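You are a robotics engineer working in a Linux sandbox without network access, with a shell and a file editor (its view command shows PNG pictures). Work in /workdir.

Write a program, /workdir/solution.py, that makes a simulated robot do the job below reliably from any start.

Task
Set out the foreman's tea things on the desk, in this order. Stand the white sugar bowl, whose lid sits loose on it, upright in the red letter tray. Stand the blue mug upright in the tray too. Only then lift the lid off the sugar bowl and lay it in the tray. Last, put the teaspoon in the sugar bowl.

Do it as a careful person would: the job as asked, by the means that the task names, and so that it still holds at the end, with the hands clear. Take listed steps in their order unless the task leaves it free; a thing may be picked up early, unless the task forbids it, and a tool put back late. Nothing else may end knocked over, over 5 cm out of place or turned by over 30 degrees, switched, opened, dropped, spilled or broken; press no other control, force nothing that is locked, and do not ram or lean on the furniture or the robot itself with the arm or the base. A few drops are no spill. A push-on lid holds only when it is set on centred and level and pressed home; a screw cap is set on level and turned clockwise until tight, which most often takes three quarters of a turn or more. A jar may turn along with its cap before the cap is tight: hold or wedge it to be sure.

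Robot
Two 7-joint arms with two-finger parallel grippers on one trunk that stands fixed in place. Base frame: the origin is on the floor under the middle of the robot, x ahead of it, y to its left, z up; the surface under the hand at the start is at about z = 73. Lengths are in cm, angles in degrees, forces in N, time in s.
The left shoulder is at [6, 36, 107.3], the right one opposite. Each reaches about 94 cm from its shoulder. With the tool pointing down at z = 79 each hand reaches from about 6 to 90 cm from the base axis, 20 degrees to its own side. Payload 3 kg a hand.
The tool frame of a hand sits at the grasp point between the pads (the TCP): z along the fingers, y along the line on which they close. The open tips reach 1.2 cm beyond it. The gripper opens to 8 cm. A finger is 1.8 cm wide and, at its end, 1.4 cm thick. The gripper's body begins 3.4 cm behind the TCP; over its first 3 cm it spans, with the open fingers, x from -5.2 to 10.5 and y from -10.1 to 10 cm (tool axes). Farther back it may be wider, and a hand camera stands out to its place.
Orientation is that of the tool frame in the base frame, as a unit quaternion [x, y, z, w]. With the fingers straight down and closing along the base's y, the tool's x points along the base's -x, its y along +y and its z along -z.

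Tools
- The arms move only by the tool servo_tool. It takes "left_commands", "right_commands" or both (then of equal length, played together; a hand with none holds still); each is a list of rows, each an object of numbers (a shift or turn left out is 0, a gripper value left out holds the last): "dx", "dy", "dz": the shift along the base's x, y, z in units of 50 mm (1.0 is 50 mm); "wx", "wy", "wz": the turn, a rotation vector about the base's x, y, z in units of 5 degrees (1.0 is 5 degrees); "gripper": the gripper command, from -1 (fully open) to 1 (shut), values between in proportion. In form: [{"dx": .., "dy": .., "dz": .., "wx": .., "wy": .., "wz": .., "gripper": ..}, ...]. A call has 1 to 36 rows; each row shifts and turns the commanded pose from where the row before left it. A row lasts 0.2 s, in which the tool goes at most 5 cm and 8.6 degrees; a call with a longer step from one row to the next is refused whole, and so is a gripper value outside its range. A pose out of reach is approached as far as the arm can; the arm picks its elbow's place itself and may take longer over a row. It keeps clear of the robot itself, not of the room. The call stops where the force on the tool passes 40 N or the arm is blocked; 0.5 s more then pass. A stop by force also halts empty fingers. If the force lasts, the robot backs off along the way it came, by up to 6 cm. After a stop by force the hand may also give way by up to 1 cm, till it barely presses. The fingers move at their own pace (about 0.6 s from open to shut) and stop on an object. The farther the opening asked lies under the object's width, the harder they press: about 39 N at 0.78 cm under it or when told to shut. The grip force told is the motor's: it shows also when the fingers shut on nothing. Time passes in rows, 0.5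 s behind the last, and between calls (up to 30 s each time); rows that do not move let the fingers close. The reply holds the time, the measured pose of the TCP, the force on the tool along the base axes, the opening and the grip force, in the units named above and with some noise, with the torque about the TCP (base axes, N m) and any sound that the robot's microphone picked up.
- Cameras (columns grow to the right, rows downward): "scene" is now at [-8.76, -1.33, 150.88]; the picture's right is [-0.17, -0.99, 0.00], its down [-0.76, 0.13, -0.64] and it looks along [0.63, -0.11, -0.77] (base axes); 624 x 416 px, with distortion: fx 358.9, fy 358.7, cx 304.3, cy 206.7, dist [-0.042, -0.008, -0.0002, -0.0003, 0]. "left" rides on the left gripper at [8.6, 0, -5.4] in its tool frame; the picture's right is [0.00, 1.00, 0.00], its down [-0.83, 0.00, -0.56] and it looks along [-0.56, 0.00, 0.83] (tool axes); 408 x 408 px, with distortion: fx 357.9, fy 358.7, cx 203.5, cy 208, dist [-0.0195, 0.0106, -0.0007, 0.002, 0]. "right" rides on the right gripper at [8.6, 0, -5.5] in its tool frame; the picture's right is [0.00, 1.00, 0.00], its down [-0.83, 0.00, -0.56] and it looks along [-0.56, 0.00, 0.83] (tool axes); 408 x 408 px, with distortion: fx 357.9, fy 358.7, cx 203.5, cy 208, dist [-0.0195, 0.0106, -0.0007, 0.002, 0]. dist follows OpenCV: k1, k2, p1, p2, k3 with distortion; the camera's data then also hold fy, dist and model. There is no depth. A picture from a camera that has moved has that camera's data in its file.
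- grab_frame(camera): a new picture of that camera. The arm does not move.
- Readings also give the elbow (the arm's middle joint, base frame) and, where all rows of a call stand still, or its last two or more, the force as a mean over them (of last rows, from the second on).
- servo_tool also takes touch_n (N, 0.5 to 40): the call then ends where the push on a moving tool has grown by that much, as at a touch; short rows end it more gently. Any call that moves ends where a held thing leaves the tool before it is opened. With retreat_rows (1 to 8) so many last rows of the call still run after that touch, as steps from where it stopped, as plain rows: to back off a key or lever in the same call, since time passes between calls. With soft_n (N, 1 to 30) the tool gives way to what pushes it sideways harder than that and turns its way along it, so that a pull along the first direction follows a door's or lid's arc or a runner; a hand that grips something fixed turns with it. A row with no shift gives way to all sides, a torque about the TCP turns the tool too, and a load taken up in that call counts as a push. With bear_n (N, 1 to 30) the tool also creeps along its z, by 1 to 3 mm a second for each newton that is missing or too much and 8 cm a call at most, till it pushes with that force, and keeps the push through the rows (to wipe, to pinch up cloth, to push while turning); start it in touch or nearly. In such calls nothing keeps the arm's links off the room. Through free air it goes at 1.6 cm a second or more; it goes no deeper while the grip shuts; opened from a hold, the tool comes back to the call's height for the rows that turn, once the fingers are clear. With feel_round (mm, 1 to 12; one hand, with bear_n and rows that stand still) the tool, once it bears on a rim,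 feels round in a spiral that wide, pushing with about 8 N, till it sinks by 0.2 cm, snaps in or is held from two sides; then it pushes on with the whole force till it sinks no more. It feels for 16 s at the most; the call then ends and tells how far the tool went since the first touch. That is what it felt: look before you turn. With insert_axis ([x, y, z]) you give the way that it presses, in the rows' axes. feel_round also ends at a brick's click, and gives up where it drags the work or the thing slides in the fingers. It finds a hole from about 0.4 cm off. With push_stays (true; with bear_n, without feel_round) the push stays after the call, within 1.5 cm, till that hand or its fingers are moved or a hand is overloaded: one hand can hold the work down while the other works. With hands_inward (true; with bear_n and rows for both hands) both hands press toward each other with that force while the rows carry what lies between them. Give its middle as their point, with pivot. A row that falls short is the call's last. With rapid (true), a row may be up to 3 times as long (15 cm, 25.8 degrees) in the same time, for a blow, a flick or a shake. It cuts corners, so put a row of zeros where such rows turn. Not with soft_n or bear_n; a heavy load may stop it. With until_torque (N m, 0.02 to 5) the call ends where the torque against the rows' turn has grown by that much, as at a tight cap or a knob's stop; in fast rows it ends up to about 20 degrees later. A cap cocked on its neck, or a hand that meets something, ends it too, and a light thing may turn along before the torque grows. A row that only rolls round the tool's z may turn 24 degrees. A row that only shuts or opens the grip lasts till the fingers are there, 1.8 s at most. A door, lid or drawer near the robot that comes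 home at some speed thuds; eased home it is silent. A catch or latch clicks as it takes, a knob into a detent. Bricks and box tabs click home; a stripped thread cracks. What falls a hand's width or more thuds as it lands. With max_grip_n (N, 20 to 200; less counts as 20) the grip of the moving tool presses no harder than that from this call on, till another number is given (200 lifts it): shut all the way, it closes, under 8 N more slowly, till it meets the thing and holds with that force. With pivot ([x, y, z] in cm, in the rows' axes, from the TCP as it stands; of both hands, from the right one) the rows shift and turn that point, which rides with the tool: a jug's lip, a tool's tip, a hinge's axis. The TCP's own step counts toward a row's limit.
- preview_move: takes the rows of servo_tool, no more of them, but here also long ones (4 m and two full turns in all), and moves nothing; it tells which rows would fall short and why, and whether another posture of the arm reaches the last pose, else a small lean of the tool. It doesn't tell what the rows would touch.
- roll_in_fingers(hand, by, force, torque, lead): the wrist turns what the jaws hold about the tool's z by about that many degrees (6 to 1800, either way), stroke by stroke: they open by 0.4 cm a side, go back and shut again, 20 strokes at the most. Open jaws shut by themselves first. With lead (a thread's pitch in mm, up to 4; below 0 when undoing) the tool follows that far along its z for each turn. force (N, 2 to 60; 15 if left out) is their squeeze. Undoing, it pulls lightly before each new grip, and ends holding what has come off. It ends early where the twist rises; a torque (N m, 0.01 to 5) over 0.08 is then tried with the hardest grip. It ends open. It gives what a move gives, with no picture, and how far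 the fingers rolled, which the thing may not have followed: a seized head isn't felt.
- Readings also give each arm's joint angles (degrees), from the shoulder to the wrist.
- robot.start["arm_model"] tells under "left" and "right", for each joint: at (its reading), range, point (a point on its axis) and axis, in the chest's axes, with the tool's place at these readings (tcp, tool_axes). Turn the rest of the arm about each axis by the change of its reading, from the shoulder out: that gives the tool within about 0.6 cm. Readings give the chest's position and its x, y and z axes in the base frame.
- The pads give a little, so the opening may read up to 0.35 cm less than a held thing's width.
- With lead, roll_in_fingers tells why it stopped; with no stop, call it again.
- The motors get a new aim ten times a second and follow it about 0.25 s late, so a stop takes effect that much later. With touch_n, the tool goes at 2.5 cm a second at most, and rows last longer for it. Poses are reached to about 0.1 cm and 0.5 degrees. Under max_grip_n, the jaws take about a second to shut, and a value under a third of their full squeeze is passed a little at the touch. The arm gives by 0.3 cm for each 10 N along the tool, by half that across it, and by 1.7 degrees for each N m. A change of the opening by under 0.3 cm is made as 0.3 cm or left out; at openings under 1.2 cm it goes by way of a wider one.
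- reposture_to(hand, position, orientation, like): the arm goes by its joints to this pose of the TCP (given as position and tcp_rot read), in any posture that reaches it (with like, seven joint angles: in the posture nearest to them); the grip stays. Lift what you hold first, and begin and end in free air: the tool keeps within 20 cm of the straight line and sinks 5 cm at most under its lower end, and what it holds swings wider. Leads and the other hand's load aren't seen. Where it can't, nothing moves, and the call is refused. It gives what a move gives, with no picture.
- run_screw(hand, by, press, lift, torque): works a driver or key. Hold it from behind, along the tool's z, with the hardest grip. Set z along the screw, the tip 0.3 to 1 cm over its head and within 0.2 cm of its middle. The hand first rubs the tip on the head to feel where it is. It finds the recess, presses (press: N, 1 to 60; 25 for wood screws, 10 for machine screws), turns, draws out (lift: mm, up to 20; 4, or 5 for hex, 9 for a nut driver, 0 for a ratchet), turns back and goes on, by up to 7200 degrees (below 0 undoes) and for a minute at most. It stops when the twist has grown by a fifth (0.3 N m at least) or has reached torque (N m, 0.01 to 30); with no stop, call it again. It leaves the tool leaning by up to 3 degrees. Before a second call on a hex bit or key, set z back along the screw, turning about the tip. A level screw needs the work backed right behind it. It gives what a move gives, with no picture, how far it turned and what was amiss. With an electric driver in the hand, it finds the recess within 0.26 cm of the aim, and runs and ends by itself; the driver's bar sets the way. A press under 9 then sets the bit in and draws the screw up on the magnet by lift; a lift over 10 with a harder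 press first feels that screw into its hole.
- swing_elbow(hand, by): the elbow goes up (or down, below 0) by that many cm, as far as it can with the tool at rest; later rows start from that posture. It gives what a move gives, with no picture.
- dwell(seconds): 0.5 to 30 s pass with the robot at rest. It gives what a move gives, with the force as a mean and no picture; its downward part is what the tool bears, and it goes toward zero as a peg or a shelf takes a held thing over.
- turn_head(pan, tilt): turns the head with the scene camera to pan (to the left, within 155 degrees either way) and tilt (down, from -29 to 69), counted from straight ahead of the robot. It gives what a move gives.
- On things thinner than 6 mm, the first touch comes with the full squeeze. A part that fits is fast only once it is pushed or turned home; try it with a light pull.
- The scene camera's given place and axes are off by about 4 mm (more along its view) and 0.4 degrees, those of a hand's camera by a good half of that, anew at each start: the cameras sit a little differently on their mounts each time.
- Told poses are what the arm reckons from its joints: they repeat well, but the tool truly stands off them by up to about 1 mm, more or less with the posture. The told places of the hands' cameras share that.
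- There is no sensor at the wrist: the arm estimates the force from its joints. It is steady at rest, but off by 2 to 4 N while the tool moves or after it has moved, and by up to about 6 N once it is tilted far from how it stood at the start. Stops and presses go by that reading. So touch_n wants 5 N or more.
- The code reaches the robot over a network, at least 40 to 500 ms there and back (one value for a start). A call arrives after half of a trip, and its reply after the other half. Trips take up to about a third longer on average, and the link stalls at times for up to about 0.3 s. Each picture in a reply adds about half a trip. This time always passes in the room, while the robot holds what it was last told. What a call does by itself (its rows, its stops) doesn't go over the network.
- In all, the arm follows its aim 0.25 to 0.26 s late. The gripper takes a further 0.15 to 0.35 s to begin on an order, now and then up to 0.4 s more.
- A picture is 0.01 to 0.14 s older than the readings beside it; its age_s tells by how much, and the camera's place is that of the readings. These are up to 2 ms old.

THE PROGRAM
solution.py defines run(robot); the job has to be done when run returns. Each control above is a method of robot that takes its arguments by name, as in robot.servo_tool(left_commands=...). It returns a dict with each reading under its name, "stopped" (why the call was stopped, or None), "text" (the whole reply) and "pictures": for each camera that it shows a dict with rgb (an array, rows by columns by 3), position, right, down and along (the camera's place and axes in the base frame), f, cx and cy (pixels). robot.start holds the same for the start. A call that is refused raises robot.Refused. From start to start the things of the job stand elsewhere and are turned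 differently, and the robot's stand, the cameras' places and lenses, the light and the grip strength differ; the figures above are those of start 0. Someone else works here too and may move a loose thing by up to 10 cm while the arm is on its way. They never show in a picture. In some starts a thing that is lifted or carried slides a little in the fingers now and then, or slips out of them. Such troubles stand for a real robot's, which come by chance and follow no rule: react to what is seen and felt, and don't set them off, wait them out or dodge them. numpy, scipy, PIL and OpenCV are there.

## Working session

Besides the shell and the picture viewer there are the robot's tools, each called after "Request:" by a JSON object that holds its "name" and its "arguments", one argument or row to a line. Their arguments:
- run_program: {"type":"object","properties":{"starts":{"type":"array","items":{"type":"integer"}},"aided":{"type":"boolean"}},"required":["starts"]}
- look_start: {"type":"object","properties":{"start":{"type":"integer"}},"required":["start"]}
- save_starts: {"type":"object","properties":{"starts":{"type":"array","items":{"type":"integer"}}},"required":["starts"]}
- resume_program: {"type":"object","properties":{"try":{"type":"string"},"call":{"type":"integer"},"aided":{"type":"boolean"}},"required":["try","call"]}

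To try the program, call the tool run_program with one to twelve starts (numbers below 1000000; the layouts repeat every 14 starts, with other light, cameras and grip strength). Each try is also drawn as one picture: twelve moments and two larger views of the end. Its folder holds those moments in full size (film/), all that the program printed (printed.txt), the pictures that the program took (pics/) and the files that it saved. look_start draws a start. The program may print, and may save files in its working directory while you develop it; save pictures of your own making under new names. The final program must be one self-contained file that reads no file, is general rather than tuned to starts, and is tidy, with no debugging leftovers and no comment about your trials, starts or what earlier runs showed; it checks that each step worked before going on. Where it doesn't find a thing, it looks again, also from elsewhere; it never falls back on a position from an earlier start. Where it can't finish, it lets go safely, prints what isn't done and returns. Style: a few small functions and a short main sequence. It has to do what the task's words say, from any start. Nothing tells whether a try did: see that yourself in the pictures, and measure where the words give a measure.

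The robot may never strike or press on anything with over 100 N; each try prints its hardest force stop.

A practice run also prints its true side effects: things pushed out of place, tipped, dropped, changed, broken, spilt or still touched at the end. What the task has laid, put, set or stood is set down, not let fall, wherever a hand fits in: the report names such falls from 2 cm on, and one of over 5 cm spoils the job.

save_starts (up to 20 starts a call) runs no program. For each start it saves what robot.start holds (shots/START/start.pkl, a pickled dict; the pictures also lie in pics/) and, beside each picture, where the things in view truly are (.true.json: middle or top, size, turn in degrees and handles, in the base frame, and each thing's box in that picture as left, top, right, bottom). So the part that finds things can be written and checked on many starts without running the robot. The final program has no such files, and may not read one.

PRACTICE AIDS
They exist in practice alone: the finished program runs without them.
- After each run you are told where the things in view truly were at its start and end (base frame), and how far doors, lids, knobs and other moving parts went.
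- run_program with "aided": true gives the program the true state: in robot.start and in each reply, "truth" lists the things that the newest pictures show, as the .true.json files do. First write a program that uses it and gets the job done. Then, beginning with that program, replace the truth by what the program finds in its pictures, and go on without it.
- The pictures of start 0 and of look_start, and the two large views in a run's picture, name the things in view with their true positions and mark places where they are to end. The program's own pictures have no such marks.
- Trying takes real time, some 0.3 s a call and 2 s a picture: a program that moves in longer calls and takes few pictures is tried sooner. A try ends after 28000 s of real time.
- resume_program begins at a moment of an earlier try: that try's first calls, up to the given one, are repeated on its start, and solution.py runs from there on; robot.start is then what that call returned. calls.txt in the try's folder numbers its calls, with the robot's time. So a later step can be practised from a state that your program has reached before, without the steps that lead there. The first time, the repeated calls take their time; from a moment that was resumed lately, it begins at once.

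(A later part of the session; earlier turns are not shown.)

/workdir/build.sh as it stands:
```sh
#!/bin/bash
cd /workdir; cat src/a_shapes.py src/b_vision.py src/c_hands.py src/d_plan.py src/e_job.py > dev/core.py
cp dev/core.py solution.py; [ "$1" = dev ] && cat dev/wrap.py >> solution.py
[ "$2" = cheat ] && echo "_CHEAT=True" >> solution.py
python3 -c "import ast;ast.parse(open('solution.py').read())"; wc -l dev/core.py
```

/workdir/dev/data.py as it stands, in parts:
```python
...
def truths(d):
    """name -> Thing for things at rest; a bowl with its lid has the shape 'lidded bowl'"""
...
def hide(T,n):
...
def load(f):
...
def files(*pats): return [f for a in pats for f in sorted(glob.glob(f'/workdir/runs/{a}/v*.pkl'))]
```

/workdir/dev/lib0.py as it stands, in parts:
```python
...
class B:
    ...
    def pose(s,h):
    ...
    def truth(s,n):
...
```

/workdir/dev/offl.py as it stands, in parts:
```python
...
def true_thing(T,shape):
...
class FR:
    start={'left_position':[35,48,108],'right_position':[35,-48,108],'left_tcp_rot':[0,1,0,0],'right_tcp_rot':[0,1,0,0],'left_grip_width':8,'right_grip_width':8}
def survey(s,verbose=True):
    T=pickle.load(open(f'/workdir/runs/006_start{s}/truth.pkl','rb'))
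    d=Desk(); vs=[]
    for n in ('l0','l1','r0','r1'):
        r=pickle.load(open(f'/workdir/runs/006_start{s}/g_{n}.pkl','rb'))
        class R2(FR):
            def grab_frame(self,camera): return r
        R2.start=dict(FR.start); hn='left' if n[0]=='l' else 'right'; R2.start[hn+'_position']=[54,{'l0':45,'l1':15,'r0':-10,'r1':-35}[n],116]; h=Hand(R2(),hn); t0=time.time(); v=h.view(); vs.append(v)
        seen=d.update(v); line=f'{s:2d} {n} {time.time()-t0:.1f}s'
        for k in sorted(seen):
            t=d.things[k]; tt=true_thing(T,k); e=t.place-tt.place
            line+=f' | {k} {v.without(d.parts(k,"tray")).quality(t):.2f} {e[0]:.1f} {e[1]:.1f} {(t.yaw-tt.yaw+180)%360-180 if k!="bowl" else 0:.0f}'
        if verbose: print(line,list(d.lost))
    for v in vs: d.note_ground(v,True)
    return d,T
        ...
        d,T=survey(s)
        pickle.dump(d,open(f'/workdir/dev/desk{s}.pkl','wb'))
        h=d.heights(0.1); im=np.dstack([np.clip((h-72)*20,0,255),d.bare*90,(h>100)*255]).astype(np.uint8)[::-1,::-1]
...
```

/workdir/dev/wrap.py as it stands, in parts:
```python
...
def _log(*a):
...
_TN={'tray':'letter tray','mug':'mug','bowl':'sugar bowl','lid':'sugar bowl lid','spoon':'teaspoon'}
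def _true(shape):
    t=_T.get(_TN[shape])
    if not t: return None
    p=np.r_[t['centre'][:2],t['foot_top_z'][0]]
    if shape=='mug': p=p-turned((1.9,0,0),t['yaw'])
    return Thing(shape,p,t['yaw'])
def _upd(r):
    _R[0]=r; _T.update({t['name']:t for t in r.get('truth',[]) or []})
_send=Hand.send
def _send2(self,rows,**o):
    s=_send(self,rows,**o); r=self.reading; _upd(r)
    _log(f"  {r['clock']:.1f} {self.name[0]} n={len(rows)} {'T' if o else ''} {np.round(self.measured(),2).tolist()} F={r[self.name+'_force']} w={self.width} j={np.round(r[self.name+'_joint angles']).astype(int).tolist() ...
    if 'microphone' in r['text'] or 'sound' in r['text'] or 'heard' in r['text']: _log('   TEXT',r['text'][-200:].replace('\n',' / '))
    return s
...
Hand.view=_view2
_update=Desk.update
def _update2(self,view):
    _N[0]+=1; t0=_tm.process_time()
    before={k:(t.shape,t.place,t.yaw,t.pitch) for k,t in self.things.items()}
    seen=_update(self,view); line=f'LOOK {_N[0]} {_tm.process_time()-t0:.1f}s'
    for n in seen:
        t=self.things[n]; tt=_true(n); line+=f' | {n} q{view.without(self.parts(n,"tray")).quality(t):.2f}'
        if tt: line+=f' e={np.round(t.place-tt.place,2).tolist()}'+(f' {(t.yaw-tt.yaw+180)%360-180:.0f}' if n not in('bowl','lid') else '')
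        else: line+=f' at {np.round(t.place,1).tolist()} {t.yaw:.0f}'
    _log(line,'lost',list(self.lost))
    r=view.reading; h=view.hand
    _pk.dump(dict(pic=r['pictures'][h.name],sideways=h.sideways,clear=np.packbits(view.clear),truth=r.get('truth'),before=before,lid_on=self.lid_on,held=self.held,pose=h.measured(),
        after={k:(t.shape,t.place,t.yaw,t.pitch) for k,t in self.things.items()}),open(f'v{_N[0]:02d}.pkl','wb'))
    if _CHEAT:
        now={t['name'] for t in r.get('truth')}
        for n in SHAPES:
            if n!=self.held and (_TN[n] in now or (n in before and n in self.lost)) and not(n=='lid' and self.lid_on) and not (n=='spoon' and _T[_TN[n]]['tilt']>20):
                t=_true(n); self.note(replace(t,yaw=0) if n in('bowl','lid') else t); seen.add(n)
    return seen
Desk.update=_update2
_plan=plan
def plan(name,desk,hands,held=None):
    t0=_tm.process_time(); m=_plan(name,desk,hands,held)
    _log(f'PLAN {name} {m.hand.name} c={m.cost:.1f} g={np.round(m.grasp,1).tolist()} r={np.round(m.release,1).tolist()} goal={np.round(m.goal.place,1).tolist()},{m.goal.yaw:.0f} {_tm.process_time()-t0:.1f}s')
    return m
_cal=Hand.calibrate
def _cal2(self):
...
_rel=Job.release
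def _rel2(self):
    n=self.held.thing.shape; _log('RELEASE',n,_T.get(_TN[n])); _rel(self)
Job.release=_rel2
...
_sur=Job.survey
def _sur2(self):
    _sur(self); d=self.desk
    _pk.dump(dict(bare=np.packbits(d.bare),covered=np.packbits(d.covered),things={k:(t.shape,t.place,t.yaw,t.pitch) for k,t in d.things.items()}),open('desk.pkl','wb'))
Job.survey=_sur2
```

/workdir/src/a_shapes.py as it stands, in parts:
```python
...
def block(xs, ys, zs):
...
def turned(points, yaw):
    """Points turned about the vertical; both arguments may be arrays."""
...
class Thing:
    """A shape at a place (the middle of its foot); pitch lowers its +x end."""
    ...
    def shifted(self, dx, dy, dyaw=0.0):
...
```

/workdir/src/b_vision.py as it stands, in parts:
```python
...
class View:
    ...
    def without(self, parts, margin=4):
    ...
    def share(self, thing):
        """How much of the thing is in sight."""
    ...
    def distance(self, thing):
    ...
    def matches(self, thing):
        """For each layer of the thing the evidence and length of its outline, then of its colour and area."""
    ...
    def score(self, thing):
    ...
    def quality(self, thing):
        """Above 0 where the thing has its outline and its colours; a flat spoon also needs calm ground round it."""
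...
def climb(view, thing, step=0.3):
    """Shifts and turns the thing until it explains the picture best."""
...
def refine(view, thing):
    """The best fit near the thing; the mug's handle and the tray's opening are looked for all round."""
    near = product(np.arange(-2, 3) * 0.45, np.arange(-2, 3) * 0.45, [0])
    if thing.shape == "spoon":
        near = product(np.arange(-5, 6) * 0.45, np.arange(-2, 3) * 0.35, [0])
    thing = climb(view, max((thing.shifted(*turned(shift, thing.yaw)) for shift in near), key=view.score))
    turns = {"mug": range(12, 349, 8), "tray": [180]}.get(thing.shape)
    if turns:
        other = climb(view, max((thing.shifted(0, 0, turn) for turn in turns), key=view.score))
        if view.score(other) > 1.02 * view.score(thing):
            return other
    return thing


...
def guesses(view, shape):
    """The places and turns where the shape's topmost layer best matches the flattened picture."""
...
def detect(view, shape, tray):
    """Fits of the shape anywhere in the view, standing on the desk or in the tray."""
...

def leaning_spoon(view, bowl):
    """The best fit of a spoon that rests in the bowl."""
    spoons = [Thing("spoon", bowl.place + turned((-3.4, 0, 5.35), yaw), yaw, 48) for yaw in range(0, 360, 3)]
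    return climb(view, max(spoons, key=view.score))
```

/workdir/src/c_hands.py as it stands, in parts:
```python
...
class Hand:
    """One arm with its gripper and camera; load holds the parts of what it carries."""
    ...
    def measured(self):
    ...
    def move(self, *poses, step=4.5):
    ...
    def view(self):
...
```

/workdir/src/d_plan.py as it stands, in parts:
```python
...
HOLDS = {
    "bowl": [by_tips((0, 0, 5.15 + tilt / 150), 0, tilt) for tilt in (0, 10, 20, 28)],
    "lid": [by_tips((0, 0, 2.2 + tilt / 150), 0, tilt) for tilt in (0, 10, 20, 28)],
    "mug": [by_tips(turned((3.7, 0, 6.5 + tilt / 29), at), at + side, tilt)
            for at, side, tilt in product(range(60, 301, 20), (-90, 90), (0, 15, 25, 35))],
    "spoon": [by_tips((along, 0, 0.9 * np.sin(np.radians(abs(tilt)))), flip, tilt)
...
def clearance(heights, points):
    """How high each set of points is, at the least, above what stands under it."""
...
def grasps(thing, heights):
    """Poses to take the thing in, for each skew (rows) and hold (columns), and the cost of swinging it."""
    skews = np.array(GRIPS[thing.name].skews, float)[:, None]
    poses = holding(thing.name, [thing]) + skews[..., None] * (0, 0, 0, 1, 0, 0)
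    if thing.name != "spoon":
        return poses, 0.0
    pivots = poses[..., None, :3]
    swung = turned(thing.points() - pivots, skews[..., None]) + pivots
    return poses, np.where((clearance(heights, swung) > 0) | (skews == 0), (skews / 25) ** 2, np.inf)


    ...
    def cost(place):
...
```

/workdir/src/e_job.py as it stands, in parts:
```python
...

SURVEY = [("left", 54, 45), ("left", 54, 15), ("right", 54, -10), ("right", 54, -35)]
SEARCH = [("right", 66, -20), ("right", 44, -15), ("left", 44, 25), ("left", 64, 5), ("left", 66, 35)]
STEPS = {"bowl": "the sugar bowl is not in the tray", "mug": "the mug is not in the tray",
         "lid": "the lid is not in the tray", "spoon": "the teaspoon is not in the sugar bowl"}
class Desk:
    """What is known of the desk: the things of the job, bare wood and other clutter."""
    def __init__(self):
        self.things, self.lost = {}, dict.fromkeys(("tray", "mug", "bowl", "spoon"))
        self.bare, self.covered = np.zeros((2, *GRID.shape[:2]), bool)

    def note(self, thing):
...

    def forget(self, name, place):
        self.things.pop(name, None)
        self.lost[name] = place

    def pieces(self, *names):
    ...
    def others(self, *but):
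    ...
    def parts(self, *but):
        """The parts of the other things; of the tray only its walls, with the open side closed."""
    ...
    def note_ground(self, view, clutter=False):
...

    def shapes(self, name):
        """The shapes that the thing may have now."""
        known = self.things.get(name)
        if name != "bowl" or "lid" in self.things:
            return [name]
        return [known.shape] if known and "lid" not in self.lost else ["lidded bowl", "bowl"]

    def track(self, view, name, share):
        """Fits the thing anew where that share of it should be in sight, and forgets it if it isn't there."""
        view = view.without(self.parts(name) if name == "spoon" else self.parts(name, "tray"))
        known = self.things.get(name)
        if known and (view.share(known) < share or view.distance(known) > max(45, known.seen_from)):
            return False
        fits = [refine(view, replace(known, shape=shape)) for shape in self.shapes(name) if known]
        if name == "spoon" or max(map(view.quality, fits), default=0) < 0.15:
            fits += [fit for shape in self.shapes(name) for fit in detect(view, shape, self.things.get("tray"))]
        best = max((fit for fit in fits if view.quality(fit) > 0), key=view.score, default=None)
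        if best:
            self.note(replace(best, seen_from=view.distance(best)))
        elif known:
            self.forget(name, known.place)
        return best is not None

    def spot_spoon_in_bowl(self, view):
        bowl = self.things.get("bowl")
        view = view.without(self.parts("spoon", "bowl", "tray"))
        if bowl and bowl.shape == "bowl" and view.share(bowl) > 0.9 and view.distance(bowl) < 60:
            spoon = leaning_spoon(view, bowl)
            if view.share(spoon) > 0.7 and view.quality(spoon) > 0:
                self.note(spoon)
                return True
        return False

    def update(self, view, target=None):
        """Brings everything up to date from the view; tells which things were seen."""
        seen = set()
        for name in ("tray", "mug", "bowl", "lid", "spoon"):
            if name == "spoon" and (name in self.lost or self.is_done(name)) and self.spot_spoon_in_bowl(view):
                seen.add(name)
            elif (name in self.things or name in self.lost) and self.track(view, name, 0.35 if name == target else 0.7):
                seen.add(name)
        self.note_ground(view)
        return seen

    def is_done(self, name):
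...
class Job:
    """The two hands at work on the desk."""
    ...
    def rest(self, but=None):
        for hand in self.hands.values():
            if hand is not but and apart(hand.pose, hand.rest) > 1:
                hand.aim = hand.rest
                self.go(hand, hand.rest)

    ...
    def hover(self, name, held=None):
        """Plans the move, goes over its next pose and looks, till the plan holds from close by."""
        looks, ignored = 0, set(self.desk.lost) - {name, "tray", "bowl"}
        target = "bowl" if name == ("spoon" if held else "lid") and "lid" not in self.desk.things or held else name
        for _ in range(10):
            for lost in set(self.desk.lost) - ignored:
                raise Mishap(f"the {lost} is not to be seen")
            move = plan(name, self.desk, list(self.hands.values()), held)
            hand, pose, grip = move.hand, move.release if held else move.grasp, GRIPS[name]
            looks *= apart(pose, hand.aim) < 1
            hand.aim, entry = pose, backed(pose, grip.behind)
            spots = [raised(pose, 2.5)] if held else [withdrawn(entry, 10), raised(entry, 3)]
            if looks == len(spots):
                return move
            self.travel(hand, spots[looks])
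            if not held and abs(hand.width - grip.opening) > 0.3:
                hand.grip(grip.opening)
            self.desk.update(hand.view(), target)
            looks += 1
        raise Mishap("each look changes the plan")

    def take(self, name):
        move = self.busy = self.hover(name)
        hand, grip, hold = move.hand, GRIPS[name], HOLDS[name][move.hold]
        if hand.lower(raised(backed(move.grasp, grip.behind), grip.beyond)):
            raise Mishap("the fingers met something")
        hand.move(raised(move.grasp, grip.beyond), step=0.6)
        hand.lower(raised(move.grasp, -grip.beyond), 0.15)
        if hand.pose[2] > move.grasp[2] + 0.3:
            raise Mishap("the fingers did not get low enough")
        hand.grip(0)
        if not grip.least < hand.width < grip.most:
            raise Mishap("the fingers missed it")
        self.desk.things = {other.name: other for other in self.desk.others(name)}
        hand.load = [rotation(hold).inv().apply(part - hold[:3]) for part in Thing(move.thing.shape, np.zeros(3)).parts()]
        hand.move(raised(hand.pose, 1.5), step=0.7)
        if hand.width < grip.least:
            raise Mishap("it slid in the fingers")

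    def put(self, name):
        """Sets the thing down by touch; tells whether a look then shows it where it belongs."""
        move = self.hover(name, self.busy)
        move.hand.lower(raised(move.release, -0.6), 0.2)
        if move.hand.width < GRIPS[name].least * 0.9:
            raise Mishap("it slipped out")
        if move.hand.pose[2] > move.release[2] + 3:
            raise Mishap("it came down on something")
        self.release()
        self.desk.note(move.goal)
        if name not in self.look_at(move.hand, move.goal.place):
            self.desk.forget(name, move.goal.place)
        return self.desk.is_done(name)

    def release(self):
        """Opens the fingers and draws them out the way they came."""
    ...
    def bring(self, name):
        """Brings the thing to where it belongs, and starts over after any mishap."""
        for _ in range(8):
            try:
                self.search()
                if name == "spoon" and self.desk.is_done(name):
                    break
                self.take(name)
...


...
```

```bash
cd /workdir && grep -h -B1 -A1 "left the tool" runs/008*/log.txt | cut -c1-150 | head -8; python3 - <<'EOF'
s=open('src/e_job.py').read()
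s=s.replace('''dict.fromkeys(("tray", "mug", "bowl", "spoon"))''','''dict.fromkeys(NAMES)''')
s=s.replace('''SURVEY = [''','''NAMES = ("tray", "mug", "bowl", "lid", "spoon")
SURVEY = [''')
s=s.replace('''    def forget(self, name, place):
        self.things.pop(name, None)
        self.lost[name] = place
''','''    def remove(self, name):
        self.things = {other.name: other for other in self.others(name)}

    def forget(self, thing):
        self.remove(thing.name)
        self.lost[thing.name] = thing.place
        if thing.shape == "lidded bowl":
            self.lost["lid"] = thing.place
''')
a=s.index('    def shapes'); b=s.index('    def track')
s=s[:a]+s[b:]
s=s.replace('''        fits = [refine(view, replace(known, shape=shape)) for shape in self.shapes(name) if known]
''','''        shapes = ["lidded bowl", "bowl"] if name == "bowl" and "lid" in self.lost else [known.shape if known else name]
        fits = [refine(view, replace(known, shape=shape)) for shape in shapes if known]
''').replace('for shape in self.shapes(name) for fit','for shape in shapes for fit').replace('self.forget(name, known.place)','self.forget(known)')
s=s.replace('''        for name in ("tray", "mug", "bowl", "lid", "spoon"):
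            if name''','''        for name in NAMES:
            if name not in {*self.things, *self.lost} or name == "lid" and "bowl" in self.lost:
                continue
            if name''').replace('''elif (name in self.things or name in self.lost) and self.track(''','''elif self.track(''')
s=s.replace('''        target = "bowl" if name == ("spoon" if held else "lid") and "lid" not in self.desk.things or held else name
''','''        target = "bowl" if name == ("spoon" if held else "lid") and name not in self.desk.things else name
''')
s=s.replace('''        self.desk.things = {other.name: other for other in self.desk.others(name)}
        hand.load''','''        self.desk.remove(name)
        hand.load''')
s=s.replace('self.desk.forget(name, move.goal.place)','self.desk.forget(move.goal)')
s=s.replace('''        self.desk.things = {other.name: other for other in self.desk.others(name)}
        self.desk.forget(name, hand.pose[:3])
''','''        self.desk.forget(replace(self.busy.thing, place=hand.pose[:3]))
''')
s=s.replace('''        for _ in range(8):
            try:''','''        for hand in self.hands.values():
            hand.failed.clear()
        for _ in range(8):
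            try:''')
open('src/e_job.py','w').write(s)
s=open('dev/wrap.py').read()
a=s.index('def _true'); b=s.index('def _upd')
s=s[:a]+'''def _true(shape):
    t=_T.get(_TN[shape])
    if not t: return None
    p=np.r_[t['centre'][:2],t['foot_top_z'][0]]
    if shape=='mug': p=p-turned((1.9,0,0),t['yaw'])
    return Thing(shape,p,t['yaw'])
_J=[None]; _LAST={}
def _held(): return _J[0].busy.thing.name if _J[0].busy and _J[0].busy.hand.load else None
'''+s[b:]
s=s.replace('''    _R[0]=r; _T.update({t['name']:t for t in r.get('truth',[]) or []})
''','''    _R[0]=r; now={t['name']:t for t in r.get('truth',[]) or []}; _T.update(now)
    for n in _TN:
        t=now.get(_TN[n])
        if t:
            o=_LAST.get(n); _LAST[n]=t
            if o and n!=_held() and not(n=='lid' and _held()=='bowl') and (np.linalg.norm(np.subtract(o['centre'],t['centre']))>.6 or abs(o['tilt']-t['tilt'])>8):
                _log('MOVED',n,o['centre'],o['yaw'],'->',t['centre'],t['yaw'],'tilt',t['tilt'])
            elif n==_held(): _log('HELD',n,t['centre'],t['yaw'],'tilt',t['tilt'],'foot',t['foot_top_z'][0])
''')
a=s.index('_update=Desk.update'); b=s.index('_cal=Hand')
s=s[:a]+'''_update=Desk.update
def _dump(self): return {k:(t.shape,t.place,t.yaw,t.pitch,t.seen_from) for k,t in self.things.items()}
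def _update2(self,view,target=None):
    _N[0]+=1; t0=_tm.process_time(); before=_dump(self); lost0=dict(self.lost)
    seen=_update(self,view,target); line=f'LOOK {_N[0]} {_tm.process_time()-t0:.1f}s'
    for n in seen:
        t=self.things.get(n); tt=_true(n)
        if not t: continue
        line+=f' | {t.shape} q{view.without(self.parts(n,"tray","bowl" if t.pitch else n)).quality(t):.2f}'
        if tt and not t.pitch: line+=f' e={np.round(t.place-tt.place,2).tolist()[:2]}'+(f' {(t.yaw-tt.yaw+180)%360-180:.0f}' if n not in('bowl','lid') else '')
        else: line+=f' at {np.round(t.place,1).tolist()} {t.yaw:.0f} {t.pitch}'
    _log(line,*(['LOST',list(self.lost)] if self.lost else []))
    r=view.reading; h=view.hand
    _pk.dump(dict(pic=r['pictures'][h.name],sideways=h.sideways,clear=np.packbits(view.clear),truth=r.get('truth'),before=before,lost=lost0,target=target,
        lid_on='lid' not in self.things and _held()!='lid',held=_held(),pose=h.measured(),after=_dump(self)),open(f'v{_N[0]:02d}.pkl','wb'))
    return seen
Desk.update=_update2
_plan=plan
def plan(name,desk,hands,held=None):
    t0=_tm.process_time(); m=_plan(name,desk,hands,held)
    _log(f'PLAN {name} {m.hand.name} c={m.cost:.1f} h={m.hold} g={np.round(m.grasp[:5],1).tolist()} r={np.round(m.release[:5],1).tolist()} goal={np.round(m.goal.place,1).tolist()},{m.goal.yaw:.0f} {_tm.process_time()-t0:.1f}s')
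    return m
'''+s[b:]
s=s.replace("n=self.held.thing.shape; _log('RELEASE',n,_T.get(_TN[n])); _rel(self)","_log('RELEASE',self.busy.thing.name); _rel(self)")
s=s.replace("    _sur(self); d=self.desk","    _J[0]=self; _sur(self); d=self.desk").replace("things={k:(t.shape,t.place,t.yaw,t.pitch) for k,t in d.things.items()}","things=_dump(d)")
s=s.replace("('STOP '+s[:70]) if s else ''","('STOP '+s.split(': ',1)[-1][:45]) if s else ''")
open('dev/wrap.py','w').write(s)
s=open('dev/offl.py').read()
s=s.replace("{k} {v.without","{t.shape} {v.without").replace("pickle.dump(d,","pickle.dump(d,")
open('dev/offl.py','w').write(s)
EOF
cat > dev/offp.py <<'EOF'
from offl import *
def sim(d,verbose=True,steps=STEPS):
    job=Job(FR()); job.desk=d; tot=[]
    for name in steps:
        for k in range(4):
            t0=time.time()
            try: m=plan(name,d,list(job.hands.values()))
            except Mishap as e:
                if verbose: print('   FAIL',name,e)
                return None
            sk=(m.grasp[3]-m.thing.yaw-HOLDS[name][m.hold][3]+180)%360-180
            if verbose: print(f'   {name:5s} {m.hand.name[0]} c={m.cost:4.1f} g={np.round(m.grasp[:5]).astype(int).tolist()} r={np.round(m.release[:5]).astype(int).tolist()} {time.time()-t0:.1f}s',f'skew {sk:.0f} s {HOLDS[name][m.hold][0]:.1f}' if name=='spoon' else '')
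            d.remove(name); d.note(m.goal); tot.append((name,m.cost))
            if d.is_done(name): break
        else: print('   LOOP',name); return None
    return tot
if __name__=='__main__':
    for s in map(int,sys.argv[1:]):
        d=pickle.load(open(f'/workdir/dev/desk{s}.pkl','rb')); print(s); sim(d)
EOF
./build.sh dev; cd dev; (python3 offl.py 0 1 2 3 4 5 > f1.txt & python3 offl.py 6 7 8 9 10 11 > f2.txt; wait); cat f1.txt f2.txt | cut -c1-170
```

```text
PLAN bowl right c=0.9 g=[72.8, 2.9, 79.4, 30.0, 10.0, 0.0] r=[75.4, -32.7, 79.8, 30.0, 10.0, 0.0] goal=[75.6, -32.6, 73.4],0 0.1s
  46.9 r n=15  [74.14, -16.17, 86.52, 30.13, 10.24, 0.09] F=[0.6, 0.5, -2.4] w=0.0 j=[4, 39, 14, 98, -10, 35, -9] STOP stopped in row 9 (right hand): 
MISHAP <run_path>.Mishap: stopped in row 9 (right hand): the held thing left the tool; the commanded pose is now the measured one
  48.3 r n=4  [74.19, -16.17, 86.52, 30.14, 10.21, -0.02] F=[-0.8, -1.1, -1.7] w=0.0 j=[4, 39, 13, 97, -10, 35, -9]  
--
  125.2 r n=4  [73.89, -55.31, 83.63, 33.77, 25.06, 0.24] F=[0.4, -1.4, -2.7] w=0.58 j=[-59, 53, 44, 101, -26, 26, -43]  
  126.8 r n=36  [67.51, -55.17, 89.3, 33.64, 25.31, 0.32] F=[-0.7, -1.0, -0.8] w=0.0 j=[-72, 41, 53, 117, -21, 25, -46] STOP stopped in row 6 (right h
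RELEASE mug {'name': 'mug', 'centre': [67.9, -54.8, 78.1], 'size': [11.6, 7.8, 9.5], 'yaw': -157.0, 'tilt': 0, 'foot_top_z': [73.4, 82.9], 'handles': 
912 dev/core.py
 0 l0 3.0s | mug 0.50 -0.1 -0.0 -0 | spoon 0.31 -0.1 -0.0 -1 ['tray', 'bowl', 'lid']
 0 l1 1.5s | lidded bowl 0.76 0.0 -0.2 0 | mug 0.47 -0.0 -0.1 -0 ['tray']
 0 r0 0.8s ['tray']
 0 r1 0.8s | tray 0.45 0.0 -0.2 1 []
 1 l0 3.3s | mug 0.48 0.1 -0.1 1 | spoon 0.21 0.1 -0.3 1 ['tray', 'bowl', 'lid']
 1 l1 2.7s | lidded bowl 0.74 0.0 -0.1 0 | spoon 0.30 -0.1 -0.1 0 ['tray']
 1 r0 0.8s | tray 0.15 1.6 -0.1 0 []
 1 r1 0.2s | tray 0.45 0.4 -0.3 0 []
 2 l0 3.1s | mug 0.47 0.0 -0.3 -3 | spoon 0.18 -0.4 -0.0 1 ['tray', 'bowl', 'lid']
 2 l1 1.4s | lidded bowl 0.74 -0.1 -0.1 0 ['tray']
 2 r0 0.8s ['tray']
 2 r1 0.8s | tray 0.49 0.1 -0.1 0 []
 3 l0 3.1s | mug 0.43 0.5 -0.2 1 ['tray', 'bowl', 'lid', 'spoon']
 3 l1 2.2s | lidded bowl 0.74 0.5 -0.4 0 | spoon 0.27 0.3 -0.3 0 ['tray']
 3 r0 0.8s | tray 0.11 1.0 -0.0 -1 []
 3 r1 0.2s | tray 0.43 -0.1 -0.2 -1 []
 4 l0 3.1s ['tray', 'mug', 'bowl', 'lid', 'spoon']
 4 l1 3.2s | lidded bowl 0.73 -0.5 -0.1 0 | mug 0.30 -1.1 -0.2 0 | spoon 0.20 -0.4 0.0 0 ['tray']
 4 r0 0.8s | tray 0.45 -0.2 -0.4 -0 []
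 4 r1 0.1s []
 5 l0 3.2s ['tray', 'mug', 'bowl', 'lid', 'spoon']
 5 l1 3.5s | bowl 0.48 0.1 -0.4 0 | mug 0.43 0.0 -0.2 2 | spoon 0.40 -0.5 -0.2 -1 ['tray', 'lid']
 5 r0 1.0s | tray 0.26 -1.4 -0.0 1 ['lid']
 5 r1 0.3s ['lid']
 6 l0 2.9s | mug 0.52 0.3 0.3 0 | spoon 0.14 0.7 0.1 1 ['tray', 'bowl', 'lid']
 6 l1 1.3s | lidded bowl 0.74 0.3 0.1 0 ['tray']
 6 r0 0.7s | tray 0.41 0.2 0.1 -0 []
 6 r1 0.1s []
 7 l0 3.9s | mug 0.53 0.0 0.1 -0 | spoon 0.29 0.2 -0.4 1 ['tray', 'bowl', 'lid']
 7 l1 1.6s | lidded bowl 0.73 0.0 -0.2 0 | mug 0.49 -0.1 -0.4 -0 ['tray']
 7 r0 0.8s | tray 0.41 0.5 0.4 0 []
 7 r1 0.1s []
 8 l0 3.1s | mug 0.46 0.0 0.0 2 | spoon 0.27 -0.0 0.0 -0 ['tray', 'bowl', 'lid']
 8 l1 2.3s | lidded bowl 0.75 0.1 0.1 0 | spoon 0.21 -0.3 -0.1 -0 ['tray']
 8 r0 0.8s | tray 0.10 1.5 -0.2 1 []
 8 r1 0.1s []
 9 l0 2.9s | mug 0.51 0.2 0.1 1 | spoon 0.07 -0.1 -0.1 -1 ['tray', 'bowl', 'lid']
 9 l1 1.5s | lidded bowl 0.76 0.1 -0.2 0 | mug 0.45 0.2 -0.0 2 ['tray']
 9 r0 0.8s | tray 0.44 0.1 -0.3 0 []
 9 r1 0.1s []
10 l0 2.8s | mug 0.42 0.7 -0.4 -6 | spoon 0.30 0.2 -0.4 0 ['tray', 'bowl', 'lid']
10 l1 2.4s | lidded bowl 0.73 0.3 -0.2 0 | spoon 0.22 0.0 -0.1 -0 ['tray']
10 r0 0.8s ['tray']
10 r1 0.8s | tray 0.48 0.2 0.1 -0 []
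11 l0 3.3s | spoon 0.34 -0.0 0.5 0 ['tray', 'mug', 'bowl', 'lid']
11 l1 3.2s | lidded bowl 0.72 -0.0 0.4 0 | mug 0.51 -0.3 0.4 -2 | spoon 0.35 0.1 0.2 0 ['tray']
11 r0 0.9s ['tray']
11 r1 0.9s | tray 0.45 0.2 -0.5 -0 []
```

```bash
cd /workdir/dev && cat > t3.py <<'EOF'
from offl import *
for s in (1,3,5,8):
    T=pickle.load(open(f'/workdir/runs/006_start{s}/truth.pkl','rb')); t=true_thing(T,'tray')
    r=pickle.load(open(f'/workdir/runs/006_start{s}/g_r0.pkl','rb'))
    class R2(FR):
        def grab_frame(self,camera): return r
    R2.start=dict(FR.start); R2.start['right_position']=[54,-10,116]; v=Hand(R2(),'right').view()
    g=next(guesses(v,'tray')); f=refine(v,g); ft=climb(v,t)
    for k,x in (('guess',g),('fit',f),('true',ft)): print(s,k,np.round(x.place-t.place,1),round((x.yaw-t.yaw)%360),round(v.share(x),2),round(v.score(x)),round(v.quality(x),2),v.matches(x).round().tolist())
EOF
python3 t3.py; python3 - <<'EOF'
import sys; sys.path.insert(0,'/workdir/dev')
from data import *
for f in files('008*','007*'):
    d=pickle.load(open(f,'rb')); T=truths(d)
    if 'bowl' not in T or np.linalg.norm(np.array(d['pic']['position'])-T['bowl'].place)>45: continue
    v,d=load(f); w=v.without(hide(T,'bowl'))
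    if w.share(T['bowl'])>.7:
        g=refine(w,replace(T['bowl'],shape='lidded bowl')); o=replace(g,shape='bowl'); m=w.matches(o); m2=w.matches(climb(w,o))
        print(T['bowl'].shape[0],round(w.distance(g)),f'{m[0,0]/m[0,1]:.2f}/{m2[0,0]/m2[0,1]:.2f}',end='; ')
EOF
```

```text
1 guess [ 2.7 -0.2  0. ] 2 0.61 1835 -0.0 [[337.0, 575.0, 27684.0, 32761.0]]
1 fit [ 1.6 -0.1  0. ] 0 0.68 2065 0.15 [[451.0, 622.0, 29809.0, 33700.0]]
1 true [ 0.3 -0.4  0. ] 0 0.68 2351 0.43 [[619.0, 618.0, 32011.0, 34325.0]]
3 guess [ 2.  -0.1  0. ] 1 0.64 1854 -0.04 [[324.0, 588.0, 28267.0, 33561.0]]
3 fit [ 1. -0.  0.] 359 0.64 2062 0.11 [[396.0, 579.0, 30771.0, 34168.0]]
3 true [-0.  -0.2  0. ] 359 0.59 2329 0.4 [[553.0, 571.0, 32794.0, 34569.0]]
5 guess [-2.5 -1.4  0. ] 3 1.0 1647 -0.49 [[123.0, 854.0, 28136.0, 41386.0]]
5 fit [-1.4 -0.   0. ] 1 1.0 2510 0.26 [[720.0, 840.0, 33028.0, 40197.0]]
5 true [ 0.2 -0.1  0. ] 0 1.0 2819 0.46 [[844.0, 821.0, 36466.0, 38277.0]]
8 guess [ 3.  -0.2  0. ] 180 0.68 1825 -0.35 [[175.0, 715.0, 30512.0, 37696.0]]
8 fit [ 1.5 -0.2  0. ] 1 0.82 2391 0.1 [[448.0, 659.0, 35924.0, 39707.0]]
8 true [ 0.2 -0.1  0. ] 1 0.82 2805 0.47 [[680.0, 659.0, 39290.0, 40719.0]]
l 23 0.06/0.06; l 20 0.11/0.10; l 38 0.10/0.30; l 24 0.09/0.08; l 20 0.08/0.09; l 33 0.05/0.16; l 25 -0.02/-0.01; l 20 0.10/0.09; b 40 0.81/0.81; b 33 0.96/0.97; l 22 0.07/0.07; l 19 0.18/0.18; l 33 0.08/0.22; l 25 0.04/0.04; l 20 0.00/0.00; b 32 0.97/0.99; l 23 0.10/0.09; l 20 0.11/0.10; l 33 0.09/0.31; l 25 0.03/0.03; l 20 0.07/0.04; b 41 0.92/0.95; l 22 0.12/0.27; l 19 0.23/0.41; l 33 0.03/0.11; l 25 0.01/0.01; l 20 0.03/0.04; b 35 0.87/0.85; l 23 0.02/0.02; l 20 0.05/0.03; l 33 0.09/0.13; l 25 0.05/0.05; l 20 0.05/0.05; l 24 0.11/0.10; l 20 0.07/0.10; l 33 0.17/0.34; l 32 0.14/0.14; l 25 0.07/0.07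; l 21 0.02/0.02; b 32 0.97/0.97; l 23 0.08/0.07; l 20 0.11/0.10; l 33 0.04/0.04; l 23 0.03/0.02; l 20 0.06/0.05; l 33 0.07/0.16; l 23 0.05/0.05; l 33 0.09/0.18; l 23 0.06/0.06; l 33 0.10/0.20; l 23 0.06/0.05; l 33 0.10/0.13; l 23 0.05/0.06; l 33 0.09/0.17; l 23 0.06/0.07; l 33 0.08/0.20; l 23 0.06/0.06; l 33 0.09/0.26; l 23 0.06/0.06; l 33 0.08/0.17; l 23 0.04/0.05; 
```

```bash
cd /workdir && python3 - <<'EOF'
s=open('src/b_vision.py').read()
a=s.index('    near = product'); b=s.index('    turns = {"mug"')
s=s[:a]+'''    long, wide, step = {"tray": (4, 4, 0.8), "spoon": (5, 2, 0.4)}.get(thing.shape, (2, 2, 0.45))
    shifts = turned(block(range(-long, long + 1), range(-wide, wide + 1), [0]) * step, thing.yaw)
    thing = climb(view, max((thing.shifted(*shift) for shift in shifts), key=view.score), step * 0.7)
'''+s[b:]
s=s.replace('''def leaning_spoon''','''def with_true_lid(view, bowl):
    """The bowl with or without its lid, as the inner edge of its rim tells."""
    edge, length, _, _ = view.matches(climb(view, replace(bowl, shape="bowl")))[0]
    return climb(view, replace(bowl, shape="bowl" if edge > 0.6 * length else "lidded bowl"))


def leaning_spoon''')
open('src/b_vision.py','w').write(s)
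s=open('src/e_job.py').read()
s=s.replace('''NAMES = ("tray", "mug", "bowl", "lid", "spoon")
''','')
s=s.replace('dict.fromkeys(NAMES)','dict.fromkeys(("tray", "mug", "bowl", "spoon"))')
s=s.replace('''        if thing.shape == "lidded bowl":
            self.lost.pop("lid", None)
''','')
s=s.replace('''        if thing.shape == "lidded bowl":
            self.lost["lid"] = thing.place
''','')
a=s.index('        shapes = ["lidded bowl"'); b=s.index('    def spot_spoon')
s=s[:a]+'''        fits = [refine(view, known)] if known else []
        if name == "spoon" or not known or view.quality(fits[0]) < 0.15:
            shape = known.shape if known else "lidded bowl" if name == "bowl" and "lid" not in self.things else name
            fits += detect(view, shape, self.things.get("tray"))
        best = max((fit for fit in fits if view.quality(fit) > 0), key=view.score, default=None)
        if best:
            self.note(replace(best, seen_from=view.distance(best)))
        elif known:
            self.forget(known)
        return best is not None

    def check_lid(self, view):
        """Where the lid should be on the bowl, or is lost, a close look tells whether it is there."""
        bowl, view = self.things["bowl"], view.without(self.parts("bowl", "tray"))
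        if (bowl.shape != "bowl" or "lid" in self.lost) and view.distance(bowl) < 43 and view.share(bowl) > 0.8:
            self.note(with_true_lid(view, bowl))
            self.lost["lid"] = bowl.place
        if self.things["bowl"].shape != "bowl":
            self.lost.pop("lid", None)

'''+s[b:]
a=s.index('        for name in NAMES:'); b=s.index('        self.note_ground(view)\n        return seen')
s=s[:a]+'''        for name in ("tray", "mug", "bowl", "lid", "spoon"):
            if name not in {*self.things, *self.lost}:
                continue
            if name == "spoon" and (name in self.lost or self.is_done(name)) and self.spot_spoon_in_bowl(view):
                seen.add(name)
            elif self.track(view, name, 0.35 if name == target else 0.7):
                seen.add(name)
                if name == "bowl":
                    self.check_lid(view)
'''+s[b:]
open('src/e_job.py','w').write(s)
EOF
./build.sh dev; cd dev; (python3 offl.py 0 1 2 3 4 5 > f1.txt & python3 offl.py 6 7 8 9 10 11 > f2.txt; wait); cat f1.txt f2.txt | grep -E "tray 0|^ 5" | cut -c1-150;  (python3 offp.py 0 1 2 3 4 5 > f1.txt & python3 offp.py 6 7 8 9 10 11 > f2.txt; wait); cat f1.txt f2.txt | sed 's/, /,/g'
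```

```text
923 dev/core.py
 0 r1 1.0s | tray 0.46 0.0 -0.1 1 []
 1 r0 0.8s | tray 0.43 0.3 -0.3 0 []
 1 r1 0.2s | tray 0.46 0.3 -0.3 0 []
 2 r1 0.9s | tray 0.48 0.1 -0.1 0 []
 3 r1 1.0s | tray 0.43 0.0 -0.1 -1 []
 4 r0 0.9s | tray 0.45 -0.2 -0.4 -0 []
 5 l0 3.5s ['tray', 'mug', 'bowl', 'spoon']
 5 l1 2.7s | lidded bowl 0.65 -0.2 -0.2 0 | mug 0.45 -0.0 -0.1 1 | spoon 0.39 -0.4 -0.3 -0 ['tray']
 5 r0 0.8s | tray 0.46 0.2 -0.1 0 []
 5 r1 0.1s []
 6 r0 0.9s | tray 0.41 0.1 0.1 0 []
 7 r0 1.2s | tray 0.40 0.5 0.5 0 []
 8 r0 0.9s | tray 0.47 0.2 -0.2 1 []
 9 r0 0.9s | tray 0.44 0.1 -0.3 0 []
10 r1 1.0s | tray 0.49 0.2 0.1 -0 []
11 r1 0.9s | tray 0.44 0.2 -0.6 -0 []
0
   bowl  r c= 3.5 g=[73,3,79,30,10] r=[75,-33,80,40,10] 0.3s 
   mug   r c= 7.4 g=[69,19,81,26,25] r=[74,-55,82,30,25] 0.6s 
   lid   r c= 1.8 g=[76,-33,83,45,0] r=[63,-38,77,20,0] 0.2s 
   spoon l c=11.3 g=[69,35,74,10,0] r=[64,11,74,-100,0] 0.4s skew 0 s -3.5
   spoon r c= 5.8 g=[64,10,74,80,22] r=[76,-37,84,90,-34] 0.4s skew 0 s -3.9
1
   bowl  r c= 5.8 g=[73,13,79,30,20] r=[77,-17,80,60,20] 0.3s 
   mug   l c= 6.0 g=[72,47,81,-35,15] r=[63,-20,82,-70,15] 0.6s 
   lid   r c= 2.2 g=[77,-17,83,60,0] r=[74,-33,77,80,0] 0.3s 
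   spoon l c=11.7 g=[77,30,74,-39,0] r=[64,15,74,-100,0] 0.5s skew 0 s 1.0
   spoon r c= 5.6 g=[64,10,74,80,22] r=[80,-20,84,135,-34] 0.4s skew 0 s -3.9
2
   bowl  r c= 5.8 g=[72,13,79,30,20] r=[74,-20,80,60,20] 0.3s 
   mug   l c= 8.6 g=[88,46,81,2,25] r=[63,-18,82,10,25] 0.7s 
   lid   r c= 1.6 g=[75,-20,83,60,0] r=[76,-35,77,40,0] 0.2s 
   spoon l c=11.5 g=[60,46,74,-103,0] r=[65,6,74,-40,0] 0.4s skew 0 s 1.0
   spoon r c= 4.9 g=[61,10,74,140,-30] r=[75,-15,84,90,26] 0.4s skew 0 s -4.1
3
   bowl  r c= 3.2 g=[73,3,79,30,20] r=[75,-19,80,60,20] 0.3s 
   mug   l c= 5.8 g=[63,34,81,62,15] r=[60,-20,82,-90,15] 0.6s 
   lid   r c= 1.6 g=[75,-18,83,60,0] r=[75,-34,77,40,0] 0.2s 
   spoon r c= 6.9 g=[64,15,74,88,22] r=[77,-22,84,120,-34] 0.4s skew -20 s -3.9
4
   bowl  l c= 2.8 g=[73,13,79,-60,0] r=[61,-12,80,-140,0] 0.3s 
   mug   l c=10.4 g=[89,19,81,-22,25] r=[68,-6,82,-110,25] 0.5s 
   lid   r c= 2.3 g=[61,-12,83,75,0] r=[76,-20,77,80,0] 0.2s 
   spoon l c=19.3 g=[59,8,74,56,-30] r=[63,14,74,-80,-30] 0.3s skew 40 s 0.4
   spoon l c= 4.9 g=[64,11,74,-80,-30] r=[62,-16,82,-75,26] 0.4s skew 0 s -2.6
5
   bowl  r c= 3.3 g=[73,3,79,75,10] r=[65,-11,80,120,10] 0.2s 
   mug   r c= 2.8 g=[56,9,81,96,0] r=[61,-20,81,50,0] 0.5s 
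   lid   r c= 3.1 g=[65,-11,83,75,0] r=[80,-23,77,120,0] 0.2s 
   spoon l c=10.6 g=[84,13,74,-71,22] r=[69,-10,84,-165,-34] 0.3s skew 20 s -3.9
6
   bowl  l c= 3.8 g=[73,8,79,-60,10] r=[60,-19,80,-20,10] 0.3s 
   mug   l c= 7.5 g=[67,41,81,-32,15] r=[70,-11,82,-10,15] 0.5s 
   lid   r c= 2.1 g=[60,-19,83,60,0] r=[75,-26,77,80,0] 0.2s 
   spoon l c= 8.0 g=[79,33,74,-4,22] r=[63,-18,82,-165,-34] 0.3s skew 0 s -2.4
7
   bowl  l c= 3.1 g=[73,8,79,-75,0] r=[61,-10,80,-220,0] 0.3s 
   mug   l c= 4.6 g=[71,21,81,-118,15] r=[73,-6,82,-10,15] 0.6s 
   lid   r c= 1.6 g=[61,-10,83,75,0] r=[62,-26,77,40,0] 0.2s 
   spoon l c= 7.5 g=[73,38,74,-50,-30] r=[60,-14,82,-105,26] 0.3s skew -20 s -2.6
8
   bowl  l c= 5.5 g=[73,13,79,-60,0] r=[65,-14,80,-220,0] 0.3s 
   mug   l c= 8.5 g=[63,48,81,-34,0] r=[60,7,81,-90,0] 0.6s 
   mug   r c= 2.2 g=[60,7,81,90,0] r=[62,-30,81,50,0] 0.6s 
   lid   r c= 2.0 g=[65,-14,83,60,0] r=[76,-25,77,0,0] 0.2s 
   spoon l c= 9.0 g=[70,24,74,47,22] r=[69,-14,82,-180,-34] 0.4s skew 40 s -2.4
9
   bowl  l c= 3.4 g=[73,8,79,45,10] r=[59,-13,80,-20,10] 0.2s 
   mug   l c= 5.3 g=[70,16,81,-63,0] r=[67,-6,81,-130,0] 0.6s 
   lid   r c= 2.1 g=[60,-13,83,75,0] r=[75,-20,77,80,0] 0.2s 
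   spoon l c= 8.1 g=[77,35,74,22,22] r=[63,-12,82,-150,-34] 0.3s skew 20 s -2.4
10
   bowl  r c= 4.2 g=[73,8,79,30,20] r=[70,-21,80,60,20] 0.3s 
   mug   l c=10.9 g=[92,38,81,9,25] r=[59,-20,82,10,25] 0.6s 
   lid   r c= 1.6 g=[71,-21,83,60,0] r=[75,-36,77,60,0] 0.2s 
   spoon r c=10.1 g=[60,24,74,99,22] r=[72,-25,84,105,-34] 0.4s skew -20 s -3.9
11
   bowl  r c= 3.4 g=[73,3,79,30,10] r=[73,-27,80,60,10] 0.3s 
   mug   l c= 8.8 g=[77,13,81,-53,15] r=[66,0,81,-90,15] 0.6s 
   mug   r c= 2.4 g=[66,0,81,90,0] r=[77,-44,81,70,0] 0.7s 
   lid   r c= 1.8 g=[73,-27,83,45,0] r=[65,-38,77,40,0] 0.2s 
   spoon l c=11.0 g=[58,27,74,-96,0] r=[65,7,74,-20,0] 0.4s skew 0 s 1.0
   spoon r c= 5.1 g=[60,8,74,160,-30] r=[73,-23,84,90,26] 0.4s skew 0 s -4.1
```

```bash
cd /workdir && python3 - <<'EOF'
s=open('src/d_plan.py').read()
s=s.replace('''    return poses, np.where((clearance(heights, swung) > 0) | (skews == 0), (skews / 25) ** 2, np.inf)
''','''    low_end = np.maximum(-2.7 - np.array(HOLDS["spoon"])[:, 0], 0)
    return poses, np.where((clearance(heights, swung) > 0) | (skews == 0), (skews / 25) ** 2 + 1.5 * low_end, np.inf)
''').replace('''and the cost of swinging it."""''','''and what they cost."""''')
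open('src/d_plan.py','w').write(s)
EOF
./build.sh dev
```

```text
924 dev/core.py
```

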